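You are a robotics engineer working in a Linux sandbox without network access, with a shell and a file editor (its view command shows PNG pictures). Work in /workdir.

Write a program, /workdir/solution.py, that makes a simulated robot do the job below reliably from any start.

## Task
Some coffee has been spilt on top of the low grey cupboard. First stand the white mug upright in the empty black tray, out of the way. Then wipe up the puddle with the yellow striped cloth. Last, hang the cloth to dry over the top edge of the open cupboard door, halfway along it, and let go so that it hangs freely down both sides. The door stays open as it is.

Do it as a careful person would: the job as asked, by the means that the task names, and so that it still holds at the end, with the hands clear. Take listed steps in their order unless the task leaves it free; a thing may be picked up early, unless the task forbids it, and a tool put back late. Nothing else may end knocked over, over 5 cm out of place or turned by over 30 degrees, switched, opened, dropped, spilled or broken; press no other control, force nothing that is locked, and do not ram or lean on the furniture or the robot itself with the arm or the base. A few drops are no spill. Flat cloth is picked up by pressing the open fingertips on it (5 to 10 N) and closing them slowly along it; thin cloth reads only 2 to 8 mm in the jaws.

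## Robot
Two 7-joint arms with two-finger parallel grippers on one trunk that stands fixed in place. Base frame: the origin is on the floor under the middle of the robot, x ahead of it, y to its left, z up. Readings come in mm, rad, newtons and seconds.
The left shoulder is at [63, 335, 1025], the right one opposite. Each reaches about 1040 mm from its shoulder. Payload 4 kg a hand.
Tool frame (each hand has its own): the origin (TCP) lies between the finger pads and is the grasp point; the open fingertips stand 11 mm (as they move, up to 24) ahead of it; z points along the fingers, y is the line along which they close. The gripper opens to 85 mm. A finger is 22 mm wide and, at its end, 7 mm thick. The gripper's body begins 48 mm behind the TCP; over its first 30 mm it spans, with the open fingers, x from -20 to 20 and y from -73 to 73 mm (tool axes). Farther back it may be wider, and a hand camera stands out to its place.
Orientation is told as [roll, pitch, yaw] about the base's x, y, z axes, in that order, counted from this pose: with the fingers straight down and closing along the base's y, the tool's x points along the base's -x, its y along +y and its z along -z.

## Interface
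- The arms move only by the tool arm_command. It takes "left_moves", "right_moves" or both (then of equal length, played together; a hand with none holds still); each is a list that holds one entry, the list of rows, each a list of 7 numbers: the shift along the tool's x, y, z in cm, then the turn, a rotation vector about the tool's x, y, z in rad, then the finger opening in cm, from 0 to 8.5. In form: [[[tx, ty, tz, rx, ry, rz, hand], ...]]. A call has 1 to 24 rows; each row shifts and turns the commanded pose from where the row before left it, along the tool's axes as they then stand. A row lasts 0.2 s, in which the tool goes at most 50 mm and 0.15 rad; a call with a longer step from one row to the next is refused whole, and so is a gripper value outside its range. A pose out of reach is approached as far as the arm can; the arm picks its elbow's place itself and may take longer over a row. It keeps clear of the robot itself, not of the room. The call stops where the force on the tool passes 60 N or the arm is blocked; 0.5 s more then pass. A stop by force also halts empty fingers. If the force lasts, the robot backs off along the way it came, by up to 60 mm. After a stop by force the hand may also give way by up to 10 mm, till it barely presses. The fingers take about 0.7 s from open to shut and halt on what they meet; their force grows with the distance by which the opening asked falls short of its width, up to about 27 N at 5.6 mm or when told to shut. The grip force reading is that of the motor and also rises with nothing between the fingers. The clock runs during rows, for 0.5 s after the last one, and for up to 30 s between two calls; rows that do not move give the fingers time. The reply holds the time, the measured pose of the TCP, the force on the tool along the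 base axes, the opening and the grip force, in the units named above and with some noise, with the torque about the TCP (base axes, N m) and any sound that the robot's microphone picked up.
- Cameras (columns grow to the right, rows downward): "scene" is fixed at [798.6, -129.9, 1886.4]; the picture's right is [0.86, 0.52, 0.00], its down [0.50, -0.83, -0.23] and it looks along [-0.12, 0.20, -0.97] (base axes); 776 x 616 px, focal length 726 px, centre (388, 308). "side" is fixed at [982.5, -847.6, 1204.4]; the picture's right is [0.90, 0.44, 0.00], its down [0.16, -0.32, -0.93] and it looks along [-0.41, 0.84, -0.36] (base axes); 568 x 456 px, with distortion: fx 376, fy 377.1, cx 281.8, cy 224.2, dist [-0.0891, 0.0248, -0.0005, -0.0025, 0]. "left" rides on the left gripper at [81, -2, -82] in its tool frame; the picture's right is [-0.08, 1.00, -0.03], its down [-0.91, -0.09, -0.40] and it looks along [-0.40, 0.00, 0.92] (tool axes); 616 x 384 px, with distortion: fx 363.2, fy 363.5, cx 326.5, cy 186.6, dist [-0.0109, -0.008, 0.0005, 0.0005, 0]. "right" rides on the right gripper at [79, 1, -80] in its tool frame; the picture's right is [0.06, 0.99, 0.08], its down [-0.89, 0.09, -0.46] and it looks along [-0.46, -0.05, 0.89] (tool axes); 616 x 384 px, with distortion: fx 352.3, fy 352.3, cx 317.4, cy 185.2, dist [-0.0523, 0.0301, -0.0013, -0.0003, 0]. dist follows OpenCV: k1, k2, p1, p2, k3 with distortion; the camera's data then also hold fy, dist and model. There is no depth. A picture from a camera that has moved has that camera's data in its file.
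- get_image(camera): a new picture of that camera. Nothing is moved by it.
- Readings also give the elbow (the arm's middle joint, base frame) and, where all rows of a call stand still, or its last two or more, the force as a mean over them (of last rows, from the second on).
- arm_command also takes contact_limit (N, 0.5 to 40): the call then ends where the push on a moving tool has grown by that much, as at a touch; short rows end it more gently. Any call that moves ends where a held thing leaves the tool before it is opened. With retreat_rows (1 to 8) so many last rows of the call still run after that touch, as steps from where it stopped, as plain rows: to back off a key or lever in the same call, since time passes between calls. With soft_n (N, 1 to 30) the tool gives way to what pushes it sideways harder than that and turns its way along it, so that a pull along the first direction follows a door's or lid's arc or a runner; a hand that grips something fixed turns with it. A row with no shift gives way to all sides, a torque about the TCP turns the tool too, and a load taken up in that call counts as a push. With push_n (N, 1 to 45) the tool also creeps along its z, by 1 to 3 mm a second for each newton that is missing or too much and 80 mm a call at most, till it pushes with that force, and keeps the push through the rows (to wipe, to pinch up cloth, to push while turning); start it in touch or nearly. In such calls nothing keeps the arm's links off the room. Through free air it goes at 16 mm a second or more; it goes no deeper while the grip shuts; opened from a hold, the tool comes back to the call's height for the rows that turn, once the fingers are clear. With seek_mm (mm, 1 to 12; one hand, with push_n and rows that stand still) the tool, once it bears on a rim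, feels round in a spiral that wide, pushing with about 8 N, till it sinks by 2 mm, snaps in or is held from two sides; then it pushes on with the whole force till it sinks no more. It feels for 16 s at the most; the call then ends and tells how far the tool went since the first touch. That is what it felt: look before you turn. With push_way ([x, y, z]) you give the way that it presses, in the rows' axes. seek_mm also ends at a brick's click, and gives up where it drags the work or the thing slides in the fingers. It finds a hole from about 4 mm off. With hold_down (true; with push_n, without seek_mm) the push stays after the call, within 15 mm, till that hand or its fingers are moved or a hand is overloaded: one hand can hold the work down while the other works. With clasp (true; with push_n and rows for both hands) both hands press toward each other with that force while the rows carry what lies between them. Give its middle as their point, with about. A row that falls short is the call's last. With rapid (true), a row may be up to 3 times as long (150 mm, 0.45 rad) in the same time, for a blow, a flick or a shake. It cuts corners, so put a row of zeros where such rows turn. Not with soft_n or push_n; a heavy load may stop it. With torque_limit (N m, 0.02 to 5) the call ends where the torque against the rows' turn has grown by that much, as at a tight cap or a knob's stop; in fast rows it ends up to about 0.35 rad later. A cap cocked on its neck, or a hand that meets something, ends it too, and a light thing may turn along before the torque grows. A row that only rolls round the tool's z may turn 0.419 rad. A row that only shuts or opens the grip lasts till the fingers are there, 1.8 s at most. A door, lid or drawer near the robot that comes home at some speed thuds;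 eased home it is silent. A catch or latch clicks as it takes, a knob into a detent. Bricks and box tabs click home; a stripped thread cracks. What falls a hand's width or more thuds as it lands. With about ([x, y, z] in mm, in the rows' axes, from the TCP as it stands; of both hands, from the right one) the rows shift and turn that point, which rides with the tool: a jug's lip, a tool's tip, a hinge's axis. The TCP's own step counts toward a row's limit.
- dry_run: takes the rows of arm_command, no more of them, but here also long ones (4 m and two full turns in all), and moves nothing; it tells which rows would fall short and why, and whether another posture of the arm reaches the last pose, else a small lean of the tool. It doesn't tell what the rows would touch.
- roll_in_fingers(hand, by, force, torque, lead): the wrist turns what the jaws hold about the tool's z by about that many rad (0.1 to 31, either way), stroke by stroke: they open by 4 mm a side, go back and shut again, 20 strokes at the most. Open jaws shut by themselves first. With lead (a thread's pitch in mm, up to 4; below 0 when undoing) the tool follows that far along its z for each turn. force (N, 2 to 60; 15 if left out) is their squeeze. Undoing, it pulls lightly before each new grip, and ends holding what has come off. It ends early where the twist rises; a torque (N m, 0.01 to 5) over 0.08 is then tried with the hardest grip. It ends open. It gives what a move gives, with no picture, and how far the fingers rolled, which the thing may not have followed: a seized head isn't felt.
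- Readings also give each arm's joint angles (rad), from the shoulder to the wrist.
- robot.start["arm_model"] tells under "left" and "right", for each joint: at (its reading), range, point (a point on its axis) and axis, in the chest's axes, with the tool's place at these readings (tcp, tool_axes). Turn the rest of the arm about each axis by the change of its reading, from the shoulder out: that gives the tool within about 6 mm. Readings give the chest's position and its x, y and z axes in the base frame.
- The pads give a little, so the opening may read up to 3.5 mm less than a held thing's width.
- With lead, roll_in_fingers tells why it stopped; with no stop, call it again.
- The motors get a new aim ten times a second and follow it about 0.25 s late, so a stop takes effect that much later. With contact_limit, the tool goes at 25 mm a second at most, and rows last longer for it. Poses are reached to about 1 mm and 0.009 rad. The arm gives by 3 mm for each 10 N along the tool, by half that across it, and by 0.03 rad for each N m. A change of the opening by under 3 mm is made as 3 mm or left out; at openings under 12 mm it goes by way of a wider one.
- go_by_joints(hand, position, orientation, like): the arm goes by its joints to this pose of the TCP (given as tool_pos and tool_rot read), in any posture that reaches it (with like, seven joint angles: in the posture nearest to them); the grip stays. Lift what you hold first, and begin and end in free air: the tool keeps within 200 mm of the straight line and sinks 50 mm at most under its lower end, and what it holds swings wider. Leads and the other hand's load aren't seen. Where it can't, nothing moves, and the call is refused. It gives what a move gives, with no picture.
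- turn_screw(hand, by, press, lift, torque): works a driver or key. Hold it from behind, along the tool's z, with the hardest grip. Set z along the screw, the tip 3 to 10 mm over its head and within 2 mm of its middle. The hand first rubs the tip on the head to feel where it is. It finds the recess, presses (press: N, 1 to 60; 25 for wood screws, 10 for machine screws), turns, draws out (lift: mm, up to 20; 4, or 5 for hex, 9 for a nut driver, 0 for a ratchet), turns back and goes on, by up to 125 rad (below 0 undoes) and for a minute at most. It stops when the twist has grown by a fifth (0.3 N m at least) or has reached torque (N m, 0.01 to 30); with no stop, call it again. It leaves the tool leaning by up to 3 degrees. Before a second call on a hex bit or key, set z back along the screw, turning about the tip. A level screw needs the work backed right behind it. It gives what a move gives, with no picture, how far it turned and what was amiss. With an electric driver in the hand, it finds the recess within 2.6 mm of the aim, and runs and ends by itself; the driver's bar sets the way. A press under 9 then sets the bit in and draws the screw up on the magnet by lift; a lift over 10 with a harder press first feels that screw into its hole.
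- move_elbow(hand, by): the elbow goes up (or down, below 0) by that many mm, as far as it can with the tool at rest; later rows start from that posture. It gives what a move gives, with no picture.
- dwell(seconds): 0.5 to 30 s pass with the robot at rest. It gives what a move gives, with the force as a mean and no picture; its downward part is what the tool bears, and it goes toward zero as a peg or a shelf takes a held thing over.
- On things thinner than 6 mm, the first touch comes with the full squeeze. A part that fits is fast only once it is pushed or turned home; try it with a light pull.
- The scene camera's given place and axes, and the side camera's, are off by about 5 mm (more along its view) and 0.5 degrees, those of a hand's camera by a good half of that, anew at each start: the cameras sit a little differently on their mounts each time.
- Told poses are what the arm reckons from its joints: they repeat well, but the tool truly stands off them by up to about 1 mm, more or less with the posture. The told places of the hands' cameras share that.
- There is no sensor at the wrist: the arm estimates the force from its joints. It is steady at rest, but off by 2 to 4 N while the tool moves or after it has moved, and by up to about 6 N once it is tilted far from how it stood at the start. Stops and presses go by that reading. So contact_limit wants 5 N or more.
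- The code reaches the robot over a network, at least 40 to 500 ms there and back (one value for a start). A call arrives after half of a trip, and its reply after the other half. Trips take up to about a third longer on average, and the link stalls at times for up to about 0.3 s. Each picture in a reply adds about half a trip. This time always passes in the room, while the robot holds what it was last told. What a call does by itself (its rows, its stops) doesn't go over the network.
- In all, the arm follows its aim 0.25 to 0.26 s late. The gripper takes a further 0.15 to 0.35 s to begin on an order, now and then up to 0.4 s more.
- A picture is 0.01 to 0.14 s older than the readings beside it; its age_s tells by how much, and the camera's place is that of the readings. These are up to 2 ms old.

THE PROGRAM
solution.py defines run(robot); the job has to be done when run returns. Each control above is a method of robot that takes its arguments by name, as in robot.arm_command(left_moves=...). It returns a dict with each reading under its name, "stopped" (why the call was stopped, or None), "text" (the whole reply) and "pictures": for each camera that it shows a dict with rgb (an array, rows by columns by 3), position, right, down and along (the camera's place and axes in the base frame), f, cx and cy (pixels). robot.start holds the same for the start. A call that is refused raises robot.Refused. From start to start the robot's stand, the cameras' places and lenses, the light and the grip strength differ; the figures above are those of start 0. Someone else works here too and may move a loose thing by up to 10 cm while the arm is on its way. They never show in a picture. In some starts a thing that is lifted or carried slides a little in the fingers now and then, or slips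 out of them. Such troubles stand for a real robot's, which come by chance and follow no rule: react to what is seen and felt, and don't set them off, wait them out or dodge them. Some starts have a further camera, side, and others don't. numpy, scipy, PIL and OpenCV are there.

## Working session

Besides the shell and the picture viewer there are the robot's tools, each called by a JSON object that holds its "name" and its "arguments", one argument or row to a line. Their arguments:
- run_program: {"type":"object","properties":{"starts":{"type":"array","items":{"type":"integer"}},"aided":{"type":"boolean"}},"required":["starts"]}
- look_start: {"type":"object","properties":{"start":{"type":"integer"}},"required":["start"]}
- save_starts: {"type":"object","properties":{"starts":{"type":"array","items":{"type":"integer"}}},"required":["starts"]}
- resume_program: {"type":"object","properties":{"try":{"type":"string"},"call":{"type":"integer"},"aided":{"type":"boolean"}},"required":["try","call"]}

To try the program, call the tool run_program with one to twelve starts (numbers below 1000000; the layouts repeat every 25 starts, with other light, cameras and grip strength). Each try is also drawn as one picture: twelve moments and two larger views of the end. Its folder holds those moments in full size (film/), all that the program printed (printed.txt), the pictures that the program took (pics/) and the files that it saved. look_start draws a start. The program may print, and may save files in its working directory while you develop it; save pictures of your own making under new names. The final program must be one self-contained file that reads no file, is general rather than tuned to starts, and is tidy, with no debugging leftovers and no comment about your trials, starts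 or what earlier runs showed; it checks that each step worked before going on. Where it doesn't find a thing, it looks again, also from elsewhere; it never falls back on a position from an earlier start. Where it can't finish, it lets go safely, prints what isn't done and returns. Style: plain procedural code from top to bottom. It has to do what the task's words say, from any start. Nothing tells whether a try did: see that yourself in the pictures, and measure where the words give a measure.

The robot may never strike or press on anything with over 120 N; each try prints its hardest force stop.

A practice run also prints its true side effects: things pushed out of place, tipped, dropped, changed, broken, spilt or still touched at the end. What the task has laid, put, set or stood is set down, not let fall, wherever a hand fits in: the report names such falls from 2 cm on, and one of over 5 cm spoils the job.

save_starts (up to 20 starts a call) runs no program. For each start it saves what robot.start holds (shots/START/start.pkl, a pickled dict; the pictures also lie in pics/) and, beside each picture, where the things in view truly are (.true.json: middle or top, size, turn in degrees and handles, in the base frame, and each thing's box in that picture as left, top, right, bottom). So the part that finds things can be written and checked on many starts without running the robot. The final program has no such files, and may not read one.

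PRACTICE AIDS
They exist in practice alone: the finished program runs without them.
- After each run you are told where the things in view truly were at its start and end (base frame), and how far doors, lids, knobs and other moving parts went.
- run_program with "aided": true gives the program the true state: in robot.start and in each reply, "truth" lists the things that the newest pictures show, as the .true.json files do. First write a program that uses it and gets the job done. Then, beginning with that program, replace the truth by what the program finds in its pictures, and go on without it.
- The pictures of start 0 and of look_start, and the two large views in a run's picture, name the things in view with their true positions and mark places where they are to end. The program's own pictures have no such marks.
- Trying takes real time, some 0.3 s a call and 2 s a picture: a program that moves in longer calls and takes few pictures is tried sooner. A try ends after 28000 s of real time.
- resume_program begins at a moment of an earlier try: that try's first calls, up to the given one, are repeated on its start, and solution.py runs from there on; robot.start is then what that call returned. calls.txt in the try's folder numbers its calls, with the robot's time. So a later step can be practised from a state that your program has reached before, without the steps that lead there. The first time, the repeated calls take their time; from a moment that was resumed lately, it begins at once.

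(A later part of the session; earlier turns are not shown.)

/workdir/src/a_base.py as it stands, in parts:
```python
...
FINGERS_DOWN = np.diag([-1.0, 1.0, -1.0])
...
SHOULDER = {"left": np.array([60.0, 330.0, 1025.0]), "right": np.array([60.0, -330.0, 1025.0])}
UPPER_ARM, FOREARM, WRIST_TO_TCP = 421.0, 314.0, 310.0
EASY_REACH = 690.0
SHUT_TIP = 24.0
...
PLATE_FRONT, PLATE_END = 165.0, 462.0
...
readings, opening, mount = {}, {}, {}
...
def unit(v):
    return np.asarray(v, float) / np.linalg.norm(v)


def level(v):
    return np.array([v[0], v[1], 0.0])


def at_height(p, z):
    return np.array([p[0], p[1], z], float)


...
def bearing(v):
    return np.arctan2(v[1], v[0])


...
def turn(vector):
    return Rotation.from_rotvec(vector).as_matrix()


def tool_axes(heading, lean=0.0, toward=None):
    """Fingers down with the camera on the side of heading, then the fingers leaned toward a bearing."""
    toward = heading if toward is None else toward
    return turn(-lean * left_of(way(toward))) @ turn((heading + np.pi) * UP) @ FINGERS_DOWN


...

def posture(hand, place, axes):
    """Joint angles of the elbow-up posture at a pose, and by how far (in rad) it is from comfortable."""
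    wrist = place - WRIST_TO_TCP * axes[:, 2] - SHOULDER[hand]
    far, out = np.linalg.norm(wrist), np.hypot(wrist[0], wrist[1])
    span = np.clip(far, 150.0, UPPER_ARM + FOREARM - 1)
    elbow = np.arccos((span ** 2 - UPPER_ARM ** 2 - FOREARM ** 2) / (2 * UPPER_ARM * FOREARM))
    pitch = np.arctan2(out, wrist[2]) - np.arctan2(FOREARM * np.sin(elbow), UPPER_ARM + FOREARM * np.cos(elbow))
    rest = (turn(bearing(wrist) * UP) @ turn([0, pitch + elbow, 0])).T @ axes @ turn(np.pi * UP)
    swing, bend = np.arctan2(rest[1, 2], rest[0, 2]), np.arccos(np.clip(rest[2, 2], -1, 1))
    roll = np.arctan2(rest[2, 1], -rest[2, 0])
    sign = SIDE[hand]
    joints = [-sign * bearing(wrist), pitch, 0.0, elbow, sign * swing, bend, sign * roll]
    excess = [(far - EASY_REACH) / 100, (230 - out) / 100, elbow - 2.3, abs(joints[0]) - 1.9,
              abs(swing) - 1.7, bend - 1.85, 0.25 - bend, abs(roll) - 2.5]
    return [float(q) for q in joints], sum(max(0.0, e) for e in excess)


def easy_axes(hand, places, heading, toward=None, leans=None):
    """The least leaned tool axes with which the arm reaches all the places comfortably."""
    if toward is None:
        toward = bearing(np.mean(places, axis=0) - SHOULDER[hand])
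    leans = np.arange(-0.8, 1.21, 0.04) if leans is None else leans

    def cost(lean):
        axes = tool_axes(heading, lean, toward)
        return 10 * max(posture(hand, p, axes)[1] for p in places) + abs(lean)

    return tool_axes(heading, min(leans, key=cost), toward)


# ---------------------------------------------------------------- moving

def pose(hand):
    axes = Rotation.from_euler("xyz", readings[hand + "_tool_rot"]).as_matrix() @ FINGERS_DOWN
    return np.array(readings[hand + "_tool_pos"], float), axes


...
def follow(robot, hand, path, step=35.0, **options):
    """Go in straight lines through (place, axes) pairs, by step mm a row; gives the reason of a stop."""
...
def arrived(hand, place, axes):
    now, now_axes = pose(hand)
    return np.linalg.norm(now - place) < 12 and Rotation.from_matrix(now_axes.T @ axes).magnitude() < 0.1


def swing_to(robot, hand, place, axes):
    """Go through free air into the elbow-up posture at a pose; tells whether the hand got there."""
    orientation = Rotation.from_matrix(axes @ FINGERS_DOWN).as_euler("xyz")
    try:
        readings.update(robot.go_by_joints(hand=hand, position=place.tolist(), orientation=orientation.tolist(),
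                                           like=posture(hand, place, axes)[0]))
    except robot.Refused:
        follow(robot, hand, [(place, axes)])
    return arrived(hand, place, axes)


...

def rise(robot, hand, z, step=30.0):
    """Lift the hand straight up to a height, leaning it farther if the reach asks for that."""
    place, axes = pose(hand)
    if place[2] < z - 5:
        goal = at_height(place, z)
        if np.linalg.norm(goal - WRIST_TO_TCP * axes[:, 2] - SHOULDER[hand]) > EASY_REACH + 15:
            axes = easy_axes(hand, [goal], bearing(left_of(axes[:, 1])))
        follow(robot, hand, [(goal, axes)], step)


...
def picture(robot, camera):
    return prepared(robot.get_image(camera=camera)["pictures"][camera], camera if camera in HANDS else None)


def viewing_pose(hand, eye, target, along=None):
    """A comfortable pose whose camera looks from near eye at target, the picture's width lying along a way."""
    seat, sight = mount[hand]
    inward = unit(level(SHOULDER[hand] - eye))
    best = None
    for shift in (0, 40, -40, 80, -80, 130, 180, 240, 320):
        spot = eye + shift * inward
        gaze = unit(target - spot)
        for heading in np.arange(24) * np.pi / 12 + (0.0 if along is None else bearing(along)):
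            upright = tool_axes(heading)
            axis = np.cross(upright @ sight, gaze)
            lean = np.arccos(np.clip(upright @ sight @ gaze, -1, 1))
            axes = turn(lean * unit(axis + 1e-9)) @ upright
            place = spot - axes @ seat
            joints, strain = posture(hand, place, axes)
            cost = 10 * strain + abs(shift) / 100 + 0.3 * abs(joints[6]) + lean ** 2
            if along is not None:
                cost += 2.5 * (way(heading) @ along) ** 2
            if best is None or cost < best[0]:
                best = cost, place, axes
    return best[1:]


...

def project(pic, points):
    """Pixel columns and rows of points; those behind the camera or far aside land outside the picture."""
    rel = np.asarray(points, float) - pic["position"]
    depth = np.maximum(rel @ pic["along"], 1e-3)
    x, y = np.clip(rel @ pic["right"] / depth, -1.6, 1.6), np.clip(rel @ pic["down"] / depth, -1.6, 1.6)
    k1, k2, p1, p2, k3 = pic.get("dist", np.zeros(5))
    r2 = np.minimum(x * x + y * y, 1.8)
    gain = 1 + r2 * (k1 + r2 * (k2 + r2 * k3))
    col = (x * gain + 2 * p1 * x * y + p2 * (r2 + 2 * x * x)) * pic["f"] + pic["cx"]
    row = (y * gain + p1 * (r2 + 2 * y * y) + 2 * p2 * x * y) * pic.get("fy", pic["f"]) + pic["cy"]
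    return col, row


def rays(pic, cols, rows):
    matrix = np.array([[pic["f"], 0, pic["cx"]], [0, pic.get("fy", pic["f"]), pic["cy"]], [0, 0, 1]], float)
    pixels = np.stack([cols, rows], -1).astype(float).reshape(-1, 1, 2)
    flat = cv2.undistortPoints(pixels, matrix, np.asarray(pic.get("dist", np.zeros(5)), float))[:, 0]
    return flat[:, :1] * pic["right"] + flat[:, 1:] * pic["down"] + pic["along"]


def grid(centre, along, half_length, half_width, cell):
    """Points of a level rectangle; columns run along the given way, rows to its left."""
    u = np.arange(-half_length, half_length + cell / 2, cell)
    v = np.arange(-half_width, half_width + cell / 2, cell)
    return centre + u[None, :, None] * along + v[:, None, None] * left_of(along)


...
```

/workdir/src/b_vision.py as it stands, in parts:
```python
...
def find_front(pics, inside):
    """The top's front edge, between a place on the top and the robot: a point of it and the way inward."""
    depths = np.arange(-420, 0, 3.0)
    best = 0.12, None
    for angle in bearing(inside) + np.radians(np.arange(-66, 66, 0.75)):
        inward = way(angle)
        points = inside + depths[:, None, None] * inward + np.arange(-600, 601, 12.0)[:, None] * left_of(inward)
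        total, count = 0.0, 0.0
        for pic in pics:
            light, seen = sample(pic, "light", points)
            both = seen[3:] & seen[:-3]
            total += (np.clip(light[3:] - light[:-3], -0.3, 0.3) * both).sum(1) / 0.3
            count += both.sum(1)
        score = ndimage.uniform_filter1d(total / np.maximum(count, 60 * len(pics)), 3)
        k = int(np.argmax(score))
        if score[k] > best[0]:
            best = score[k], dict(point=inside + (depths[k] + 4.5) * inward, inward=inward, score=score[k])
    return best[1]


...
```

View /workdir/tmp/m.png

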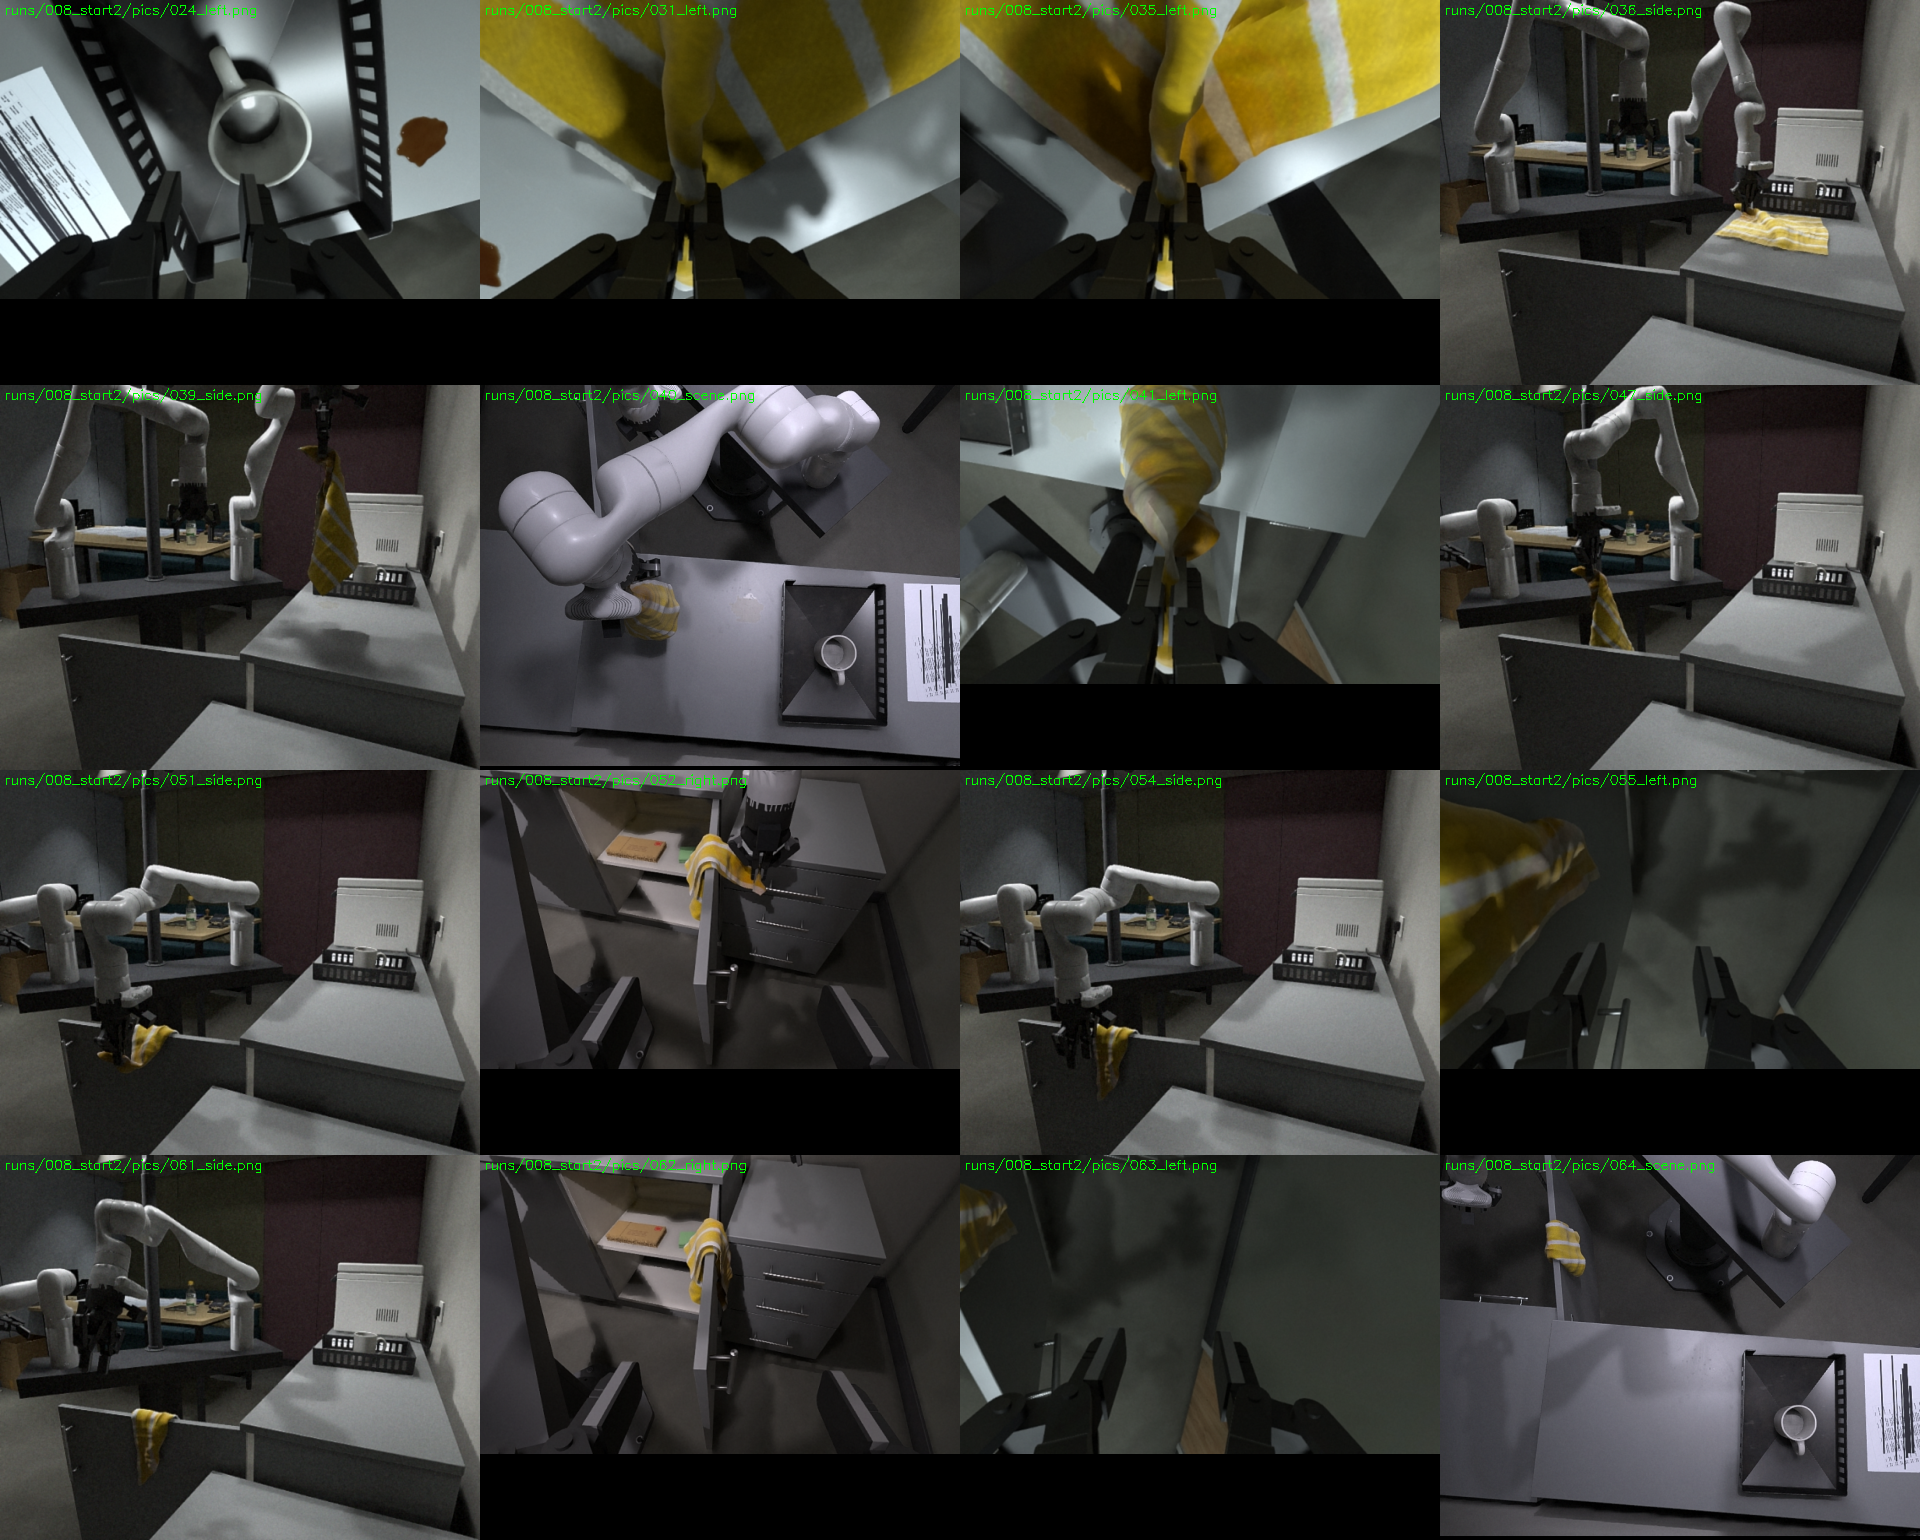

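```bash
cd /workdir && cat runs/003_start2/printed.txt | cut -c1-260 | head -20; cat runs/008_start2/printed.txt | cut -c1-260 | head; cat runs/013_start14/printed.txt; cat runs/013_start0/printed.txt; cat runs/013_start0/calls.txt | cut -c1-150 | head -30
```

```text
  jgo left 8.1 [542.6, 560.3, 1011.4] [0.0, 0.4, -2.691] [-0.232, 0.309, 0.288, 1.695, -0.148, 0.754, 0.126] None
  cmd left 4 {} t 10.4 [563.2, 612.2, 895.6] [-0.002, 0.099, -2.7] F [0.6, 0.6, 0.0] M [-0.06, 0.07, 0.01] w 30.4 0.2 stop None
  cmd left 5 {} t 12.7 [562.9, 612.1, 826.4] [0.0, 0.101, -2.699] F [0.6, -1.1, -0.2] M [0.11, 0.05, 0.08] w 30.4 0.1 stop None
  cmd left 5 {} t 15.1 [562.5, 612.0, 826.5] [0.005, 0.101, -2.698] F [0.9, -0.8, 0.1] M [0.01, 0.01, 0.08] w 6.4 50.4 stop None
  cmd left 6 {} t 17.7 [562.9, 611.2, 915.5] [-0.003, 0.098, -2.689] F [0.3, -0.4, -3.9] M [0.07, 0.08, 0.08] w 6.4 50.2 stop None
  cmd left 3 {} t 19.1 [562.8, 611.7, 915.3] [-0.003, 0.098, -2.691] F [0.3, -0.2, -3.9] M [0.05, 0.08, 0.05] w 6.4 50.5 stop None
{'name': 'mug', 'centre': [591.0, 595.0, 871.0], 'size': [119.0, 80.0, 98.0], 'yaw': 56.0, 'tilt': 1, 'foot_top_z': [821.0, 920.0], 'handles': [[622.0, 640.0, 879.0]]}
  cmd left 10 {} t 23.0 [352.0, 721.9, 915.7] [0.004, 0.103, -2.7] F [0.3, -1.1, -3.3] M [0.37, 0.11, 0.22] w 6.4 50.4 stop None
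[-0.785, 0.496, 0.267, 1.667, -0.232, 0.923, 0.71]
  cmd left 5 {} t 24.8 [352.1, 722.5, 840.0] [-0.001, 0.099, -2.693] F [0.8, 0.6, -2.8] M [0.02, 0.27, 0.02] w 6.4 51.0 stop None
  cmd left 9 {'contact_limit': 6} t 27.0 [351.5, 722.5, 830.7] [0.004, 0.101, -2.693] F [-1.0, -0.2, -3.0] M [0.03, -0.09, -0.02] w 6.4 50.3 stop stopped in row 7 (left hand): the force on the tool changed by as much as was asked; the commanded pose now lies o
{'name': 'mug', 'centre': [380.0, 705.0, 786.0], 'size': [119.0, 80.0, 98.0], 'yaw': 56.0, 'tilt': 0, 'foot_top_z': [737.0, 836.0], 'handles': [[411.0, 750.0, 795.0]]}
  cmd left 5 {} t 29.8 [351.7, 722.4, 830.8] [-0.005, 0.098, -2.695] F [-0.6, 0.9, -0.8] M [-0.18, -0.02, -0.05] w 29.9 0.1 stop None
  cmd left 4 {} t 31.5 [351.3, 720.9, 926.2] [0.002, 0.105, -2.693] F [0.3, 0.3, -0.7] M [-0.03, 0.1, -0.07] w 29.9 0.1 stop None
{'name': 'mug', 'centre': [380.0, 705.0, 786.0], 'size': [119.0, 80.0, 98.0], 'yaw': 55.0, 'tilt': 0, 'foot_top_z': [737.0, 835.0], 'handles': [[411.0, 750.0, 794.0]]}
  cmd left 14 {} t 36.4 [604.0, 259.2, 933.3] [-0.002, -0.006, -2.247] F [0.0, -1.3, -0.7] M [0.25, -0.12, 0.05] w 85.1 0.1 stop None
  cmd left 5 {} t 39.6 [606.6, 258.5, 764.0] [-0.004, 0.003, -2.24] F [0.2, 0.5, -0.4] M [-0.09, 0.08, 0.13] w 85.1 0.1 stop None
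  cmd left 11 {'contact_limit': 6} t 42.3 [606.9, 259.2, 745.4] [0.002, 0.002, -2.239] F [-0.3, -0.4, 0.9] M [0.03, 0.01, 0.06] w 85.1 0.2 stop stopped in row 9 (left hand): the force on the tool changed by as much as was asked; the commanded pose now lies on 
  cmd left 23 {'push_n': 8} t 58.4 [608.1, 258.5, 758.5] [0.007, 0.004, -2.238] F [0.0, 0.5, 7.6] M [-0.08, 0.2, 0.03] w 4.0 5.8 stop None
  cmd left 4 {} t 61.2 [605.6, 258.7, 829.4] [-0.003, 0.0, -2.237] F [0.9, -0.6, -0.1] M [0.12, 0.08, 0.03] w 2.0 50.7 stop None
  cmd left 11 {'contact_limit': 6} t 38.9 [523.8, 330.2, 754.5] [0.004, 0.002, -3.016] F [-0.4, 1.3, 1.4] M [-0.14, 0.09, 0.12] w 56.1 0.4 stop stopped in row 6 (left hand): the force on the tool changed by as much as was asked; the commanded pose now lies on 
  cmd left 16 {'push_n': 8} t 58.2 [525.2, 330.2, 758.5] [0.003, 0.005, -3.011] F [1.6, -1.3, 8.3] M [0.3, 0.35, 0.01] w 2.4 11.3 stop None
  cmd left 24 {'push_n': 8} t 64.4 [444.1, 423.4, 758.7] [-0.003, 0.002, -3.014] F [2.5, 2.9, 7.2] M [0.07, 0.14, 0.05] w 2.4 11.7 stop None
  cmd left 9 {'push_n': 8} t 67.1 [370.4, 434.3, 758.4] [-0.003, 0.002, -3.014] F [3.0, 2.1, 7.4] M [0.01, 0.07, 0.01] w 2.4 11.6 stop None
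[ 597.   310.2 1190.6] {'name': 'dish cloth', 'centre': [615.0, 339.0, 1025.0], 'corners': [[562.0, 371.0, 951.0], [562.0, 262.0, 1180.0], [678.0, 309.0, 844.0], [673.0, 384.0, 911.0]], 'top_z': 1190.0, 'own_corners': [[562.0, 262.0, 1180.0], [588.0, 302.0, 94
  jgo right 83.5 [299.9, -419.9, 900.1] [0.003, 1.101, -2.191] [-2.082, 1.826, -1.824, 2.246, 0.817, 1.147, 0.857] None
tcp [  0. -89. 185.] centre [-31. -90.  18.] corners [[60.0, -90.0, 173.0], [12.0, -94.0, -60.0], [-29.0, -22.0, -163.0], [16.0, -130.0, -58.0]] hull [[-35.0, -151.0, -56.0], [60.0, -90.0, 173.0], [-36.0, -22.0, -156.0], [-98.0, -86.0, -88.0]] 183.0 0.15
tcp [ -0.  89. -11.] centre [-31.   0. -37.] corners [[60.0, 89.0, -23.0], [33.0, -36.0, -64.0], [7.0, -18.0, -174.0], [15.0, -46.0, -72.0]] hull [[-107.0, -56.0, -79.0], [29.0, -48.0, -111.0], [60.0, 89.0, -23.0], [-45.0, 91.0, -33.0]] 17.0 0.18
tcp [  0. 139. 188.] centre [-32. -10. -49.] corners [[5.0, 26.0, -186.0], [33.0, -34.0, -59.0], [-0.0, -19.0, -174.0], [20.0, -43.0, -63.0]] hull [[-96.0, -65.0, -68.0], [31.0, -45.0, -115.0], [2.0, 32.0, -169.0], [-82.0, 12.0, 2.0]] 14.0 0.13
right True 20.3 [ 621.   19. 1141.] 0.53 [ 0.7  0.6  0.   0.9  0.4  1.3 -0.7] [ 0.7  0.6 -0.   0.9  0.4  1.3 -0.7] None
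right True 22.6 [ 626. -237. 1142.] 0.54 [ 0.2  0.2  0.   1.4 -0.   1.  -0.2] [ 0.1  0.2 -0.   1.4 -0.   0.9 -0.2] None
right True 25.1 [ 723. -114.  970.] 0.64 [ 0.3  0.6  0.   1.5  0.1  0.4 -0.1] [ 0.3  0.6 -0.   1.5  0.1  0.4 -0.1] None
right True 33.3 [ 205. -448. 1034.] 0.29 [-1.1 -0.2  0.   2.1 -0.2  1.4  2.5] [-1.1 -0.2  0.   2.1 -0.2  1.4  2.5] None
right True 45.0 [ 230. -552. 1034.] 0.29 [-0.6 -0.1  0.   2.   0.3  1.2 -1.3] [-0.7 -0.1 -0.1  2.   0.3  1.2 -1.3] None
left True 20.3 [ 780.  266. 1138.] 0.5 [ 0.1  0.7  0.   0.7 -0.   1.3 -0.2] [ 0.1  0.7 -0.   0.7 -0.   1.3 -0.2] None
left True 22.9 [ 730.   45. 1134.] 0.64 [ 0.5  0.6  0.   0.9  0.4  1.1 -0.7] [ 0.5  0.6  0.   0.9  0.4  1.1 -0.7] None
left True 26.2 [882. 152. 969.] 0.81 [ 0.2  0.9  0.   1.1  0.1  0.4 -0.1] [ 0.2  0.9 -0.   1.1  0.1  0.4 -0. ] None
right True 36.2 [ 437. -213. 1033.] 0.23 [ 0.1  0.2  0.   1.7 -0.2  1.2  1.6] [ 0.1  0.2 -0.   1.7 -0.2  1.2  1.6] None
right True 47.1 [ 433. -312. 1033.] 0.23 [ 0.2  0.2  0.   1.7  0.2  1.3 -1.8] [ 0.2  0.2  0.   1.7  0.2  1.3 -1.8] None
1 8.2 s go_by_joints
2 16.2 s go_by_joints
3 16.4 s get_image
4 20.3 s go_by_joints
5 20.5 s get_image
6 22.9 s go_by_joints
7 23.1 s get_image
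8 26.2 s go_by_joints
9 26.4 s get_image
10 30.8 s go_by_joints
11 36.2 s go_by_joints
12 36.4 s get_image
13 47.1 s go_by_joints
14 47.2 s get_image
```

```bash
cd /workdir && python3 - <<'E'
import re
p='src/a_base.py'; s=open(p).read()
a=s.index('def viewing_pose'); b=s.index('def project')
s=s[:a]+'''def viewing_pose(hand, eye, target, facing):
    """(effort, place, axes) of a pose whose camera, on the side of facing, looks from near eye at target."""
    seat, sight = mount[hand]
    inward = unit(level(SHOULDER[hand] - eye))
    choices = []
    for shift in (0, 40, -40, 80, -80, 130, -130, 180, 240, 320):
        spot = eye + shift * inward
        gaze = unit(target - spot)
        for twist in np.arange(-0.8, 0.81, 0.2):
            upright = tool_axes(facing + twist)
            lean = np.arccos(np.clip(upright @ sight @ gaze, -1, 1))
            axes = turn(lean * unit(np.cross(upright @ sight, gaze) + 1e-9)) @ upright
            place = spot - axes @ seat
            joints, strain = posture(hand, place, axes)
            effort = 10 * strain + abs(shift) / 100 + 0.3 * abs(joints[6]) + lean ** 2 + 2.5 * twist ** 2
            choices.append((effort, place, axes))
    return min(choices, key=lambda choice: choice[0])


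def look(robot, hand, views, facings):
    """A picture for each (eye, target) pair, all taken with the easiest of the facings."""
    plans = [[viewing_pose(hand, eye, target, facing) for eye, target in views] for facing in facings]
    pics = []
    for _, place, axes in min(plans, key=lambda plan: sum(view[0] for view in plan)):
        swing_to(robot, hand, place, axes)
        pics.append(picture(robot, hand))
    return pics


'''+s[b:]
a=s.index('def rays'); b=s.index('def grid')
s=s[:a]+s[b:]
s=s.replace('''def posture(hand, place, axes):''','''def posture(hand, place, axes, reach=EASY_REACH):''').replace('(far - EASY_REACH) / 100','(far - reach) / 100')
a=s.index('def easy_axes'); b=s.index('# ---------------------------------------------------------------- moving')
s=s[:a]+'''def easy_axes(hand, places, heading, toward=None, least=-0.8, reach=EASY_REACH):
    """The least leaned tool axes with which the arm reaches all the places comfortably."""
    if toward is None:
        toward = bearing(np.mean(places, axis=0) - SHOULDER[hand])

    def effort(lean):
        axes = tool_axes(heading, lean, toward)
        return 10 * max(posture(hand, place, axes, reach)[1] for place in places) + abs(lean)

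    return tool_axes(heading, min(np.arange(least, 1.1, 0.02), key=effort), toward)


def lean_of(axes):
    return float(np.arccos(np.clip(-axes[2, 2], -1, 1)))


'''+s[b:]
s=s.replace('EASY_REACH = 690.0','EASY_REACH, FULL_REACH = 690.0, 722.0')
s=s.replace('''    orientation = Rotation.from_matrix(axes @ FINGERS_DOWN).as_euler("xyz")
    try:''','''    if arrived(hand, place, axes):
        return True
    orientation = Rotation.from_matrix(axes @ FINGERS_DOWN).as_euler("xyz")
    try:''')
s=s.replace('''def rise(robot''','''def touch_down(robot, hand, lowest, step=3.0):
    """Lower the hand gently, to a height at the most; tells whether it met something."""
    place, axes = pose(hand)
    return follow(robot, hand, [(at_height(place, lowest), axes)], step, contact_limit=6) is not None


def rise(robot''')
open(p,'w').write(s)
p='src/b_vision.py'; s=open(p).read()
s=s.replace('''        score = ndimage.uniform_filter1d(total / np.maximum(count, 60 * len(pics)), 3)
''','''        score = ndimage.uniform_filter1d(total / np.maximum(count, 60 * len(pics)), 3)
        score[inside @ inward + depths < PLATE_FRONT + 80] = 0
''')
open(p,'w').write(s)
E
python3 t1.py 2>&1 | grep -v '^   door'
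```

```text
Traceback (most recent call last):
  File "/workdir/t1.py", line 8, in <module>
    pud=find_puddle(P[1:3],cl); t1=time.time(); fr=find_front(P[1:3],cl['middle']); f0=find_front(P[:1],c0['middle']); t2=time.time()
                                                   ~~~~~~~~~~^^^^^^^^^^^^^^^^^^^^^
  File "<string>", line 66, in find_front
IndexError: boolean index did not match indexed array along axis 0; size of axis is 137 but size of corresponding boolean axis is 140
```

```bash
cd /workdir && sed -i 's/score\[inside @ inward + depths < PLATE_FRONT + 80\]/score[inside @ inward + depths[3:] < PLATE_FRONT + 80]/' src/b_vision.py && python3 t1.py 2>&1 | grep -v '^   door'
```

```text
0 dz 7.0 pud r 35 depth 123 front -1.7 0.54 scene -1.5 0.79 -6 tray [8.2 6.3] [8.5 6. ] 0.83 gap 85
   mug [94. 27. 95. 34. 95. 32.] [ 1.7 -0.5  4.4 -0.8] [-0.3 -1.3  2.5 -0.6] [-3.7 -0.8 10.5 -1.8] handle 0
1 dz 6.0 pud r 32 depth 125 front -1.8 0.58 scene -1.9 0.57 -11 tray [18.5  4.9] [4.5 2.5] 0.71 gap 85
   mug [93. 29. 95. 44. 96. 45.] [ 2.1  4.1 -0.  -1. ] [ 3.9  2.9 -3.8 -0.5] [ 3.1  1.9  5.6 -2. ] handle -4
3 dz 4.0 pud r 34 depth 125 front -2.7 0.59 scene -1.7 0.51 -81 tray [8.7 6.9] [13.   6.5] 0.72 gap 80
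   mug [95. 19. 94. 39. 94. 46.] [-1.6 -0.3 -1.7 -1.4] [-2.   0.3 -0.3 -1.9] [-1.7  0.6 -3.8 -1.4] handle 3
4 dz -1.0 pud r 34 depth 127 front -2.2 0.51 scene -1.3 0.75 -2 tray [13.8 12.8] [18.  10.5] 0.78 gap 90
   mug [94. 24. 94. 48. 91. 45.] [ 8.   1.7 -0.9 -0.8] [ 4.1  2.7  3.6 -1.1] [ 4.4  2.7  1.5 -0.7] handle 4
5 dz 4.0 pud r 32 depth 123 front -1.6 0.57 scene -1.3 0.61 3 tray [12.4  5.1] [10.  7.] 0.84 gap 70
   mug [91. 31. 93. 29. 95. 35.] [ 0.1 -1.7 -1.5 -1. ] [-2.  -1.5  1.6 -0.8] [-2.  -1.5  1.5 -0.8] handle 0
7 dz 4.0 pud r 33 depth 122 front -3.7 0.50 scene -1.6 0.31 -84 tray [12.5  8.2] [8.  5.5] 0.68 gap 80
   mug [93. 30. 94. 35. 57. 40.] [-0.2  1.2 -1.6 -1.1] [-0.7  1.5  0.2 -1. ] [-0.5  1.8 -2.8 -0.5] handle 2
8 dz 9.0 pud r 34 depth 124 front -1.5 0.62 scene -1.1 0.68 -3 tray [9.2 1.4] [9.5 6.5] 0.83 gap 90
   mug [94. 35. 94. 48. 92. 52.] [ 4.3 -0.9  2.1 -1. ] [ 3.2 -1.5  3.7 -1.3] [ 3.4 -1.4  2.6 -1.1] handle 1
9 dz 9.0 pud r 34 depth 121 front -1.6 0.60 scene -2.3 0.55 -23 tray [ 9.8 -3.8] [5.5 3.5] 0.89 gap 85
   mug [95. 37. 95. 39. 97. 48.] [ 5.5  0.2  2.2 -1.4] [ 3.8 -1.9  3.7 -1.6] [ 3.6 -2.1  5.5 -1.8] handle -1
10 dz 3.0 pud r 34 depth 126 front -3.0 0.49 scene -2.0 0.52 4 tray [11.   9.8] [8. 3.] 0.70 gap 90
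   mug [93. 23. 94. 43. 94. 33.] [-1.   1.3 -0.3 -1. ] [-0.7  2.  -1.9 -1.1] [-0.8  2.  -1.7 -1.1] handle 2
12 dz 3.0 pud r 35 depth 126 front -2.3 0.59 scene -1.9 0.69 0 tray [14.3 14. ] [9.5 6.5] 0.76 gap 80
   mug [93. 28. 94. 50. 93. 34.] [ 5.7  3.  -0.7 -0.6] [ 3.7  2.7  0.6 -0.6] [ 3.5  2.7  2.4 -0.8] handle 4
13 dz 9.0 pud r 34 depth 124 front -1.4 0.47 scene -1.9 0.70 -7 tray [9.5 8.1] [15.5 11. ] 0.74 gap 70
   mug [93. 28. 94. 39. 94. 28.] [-0.3  0.2  4.9 -0.6] [-0.9 -1.2  2.8 -0.3] [-4.1 -0.8 10.5 -1.4] handle 1
14 dz 6.0 pud r 36 depth 124 front -2.9 0.47 scene -2.4 0.81 6 tray [8.8 5.7] [9. 6.] 0.90 gap 85
   mug [95. 33. 95. 50. 92. 48.] [ 5.2 -0.8  1.7 -1. ] [ 4.2  1.   5.9 -1.6] [ 5.4  1.  -2.5 -0.4] handle -1
```

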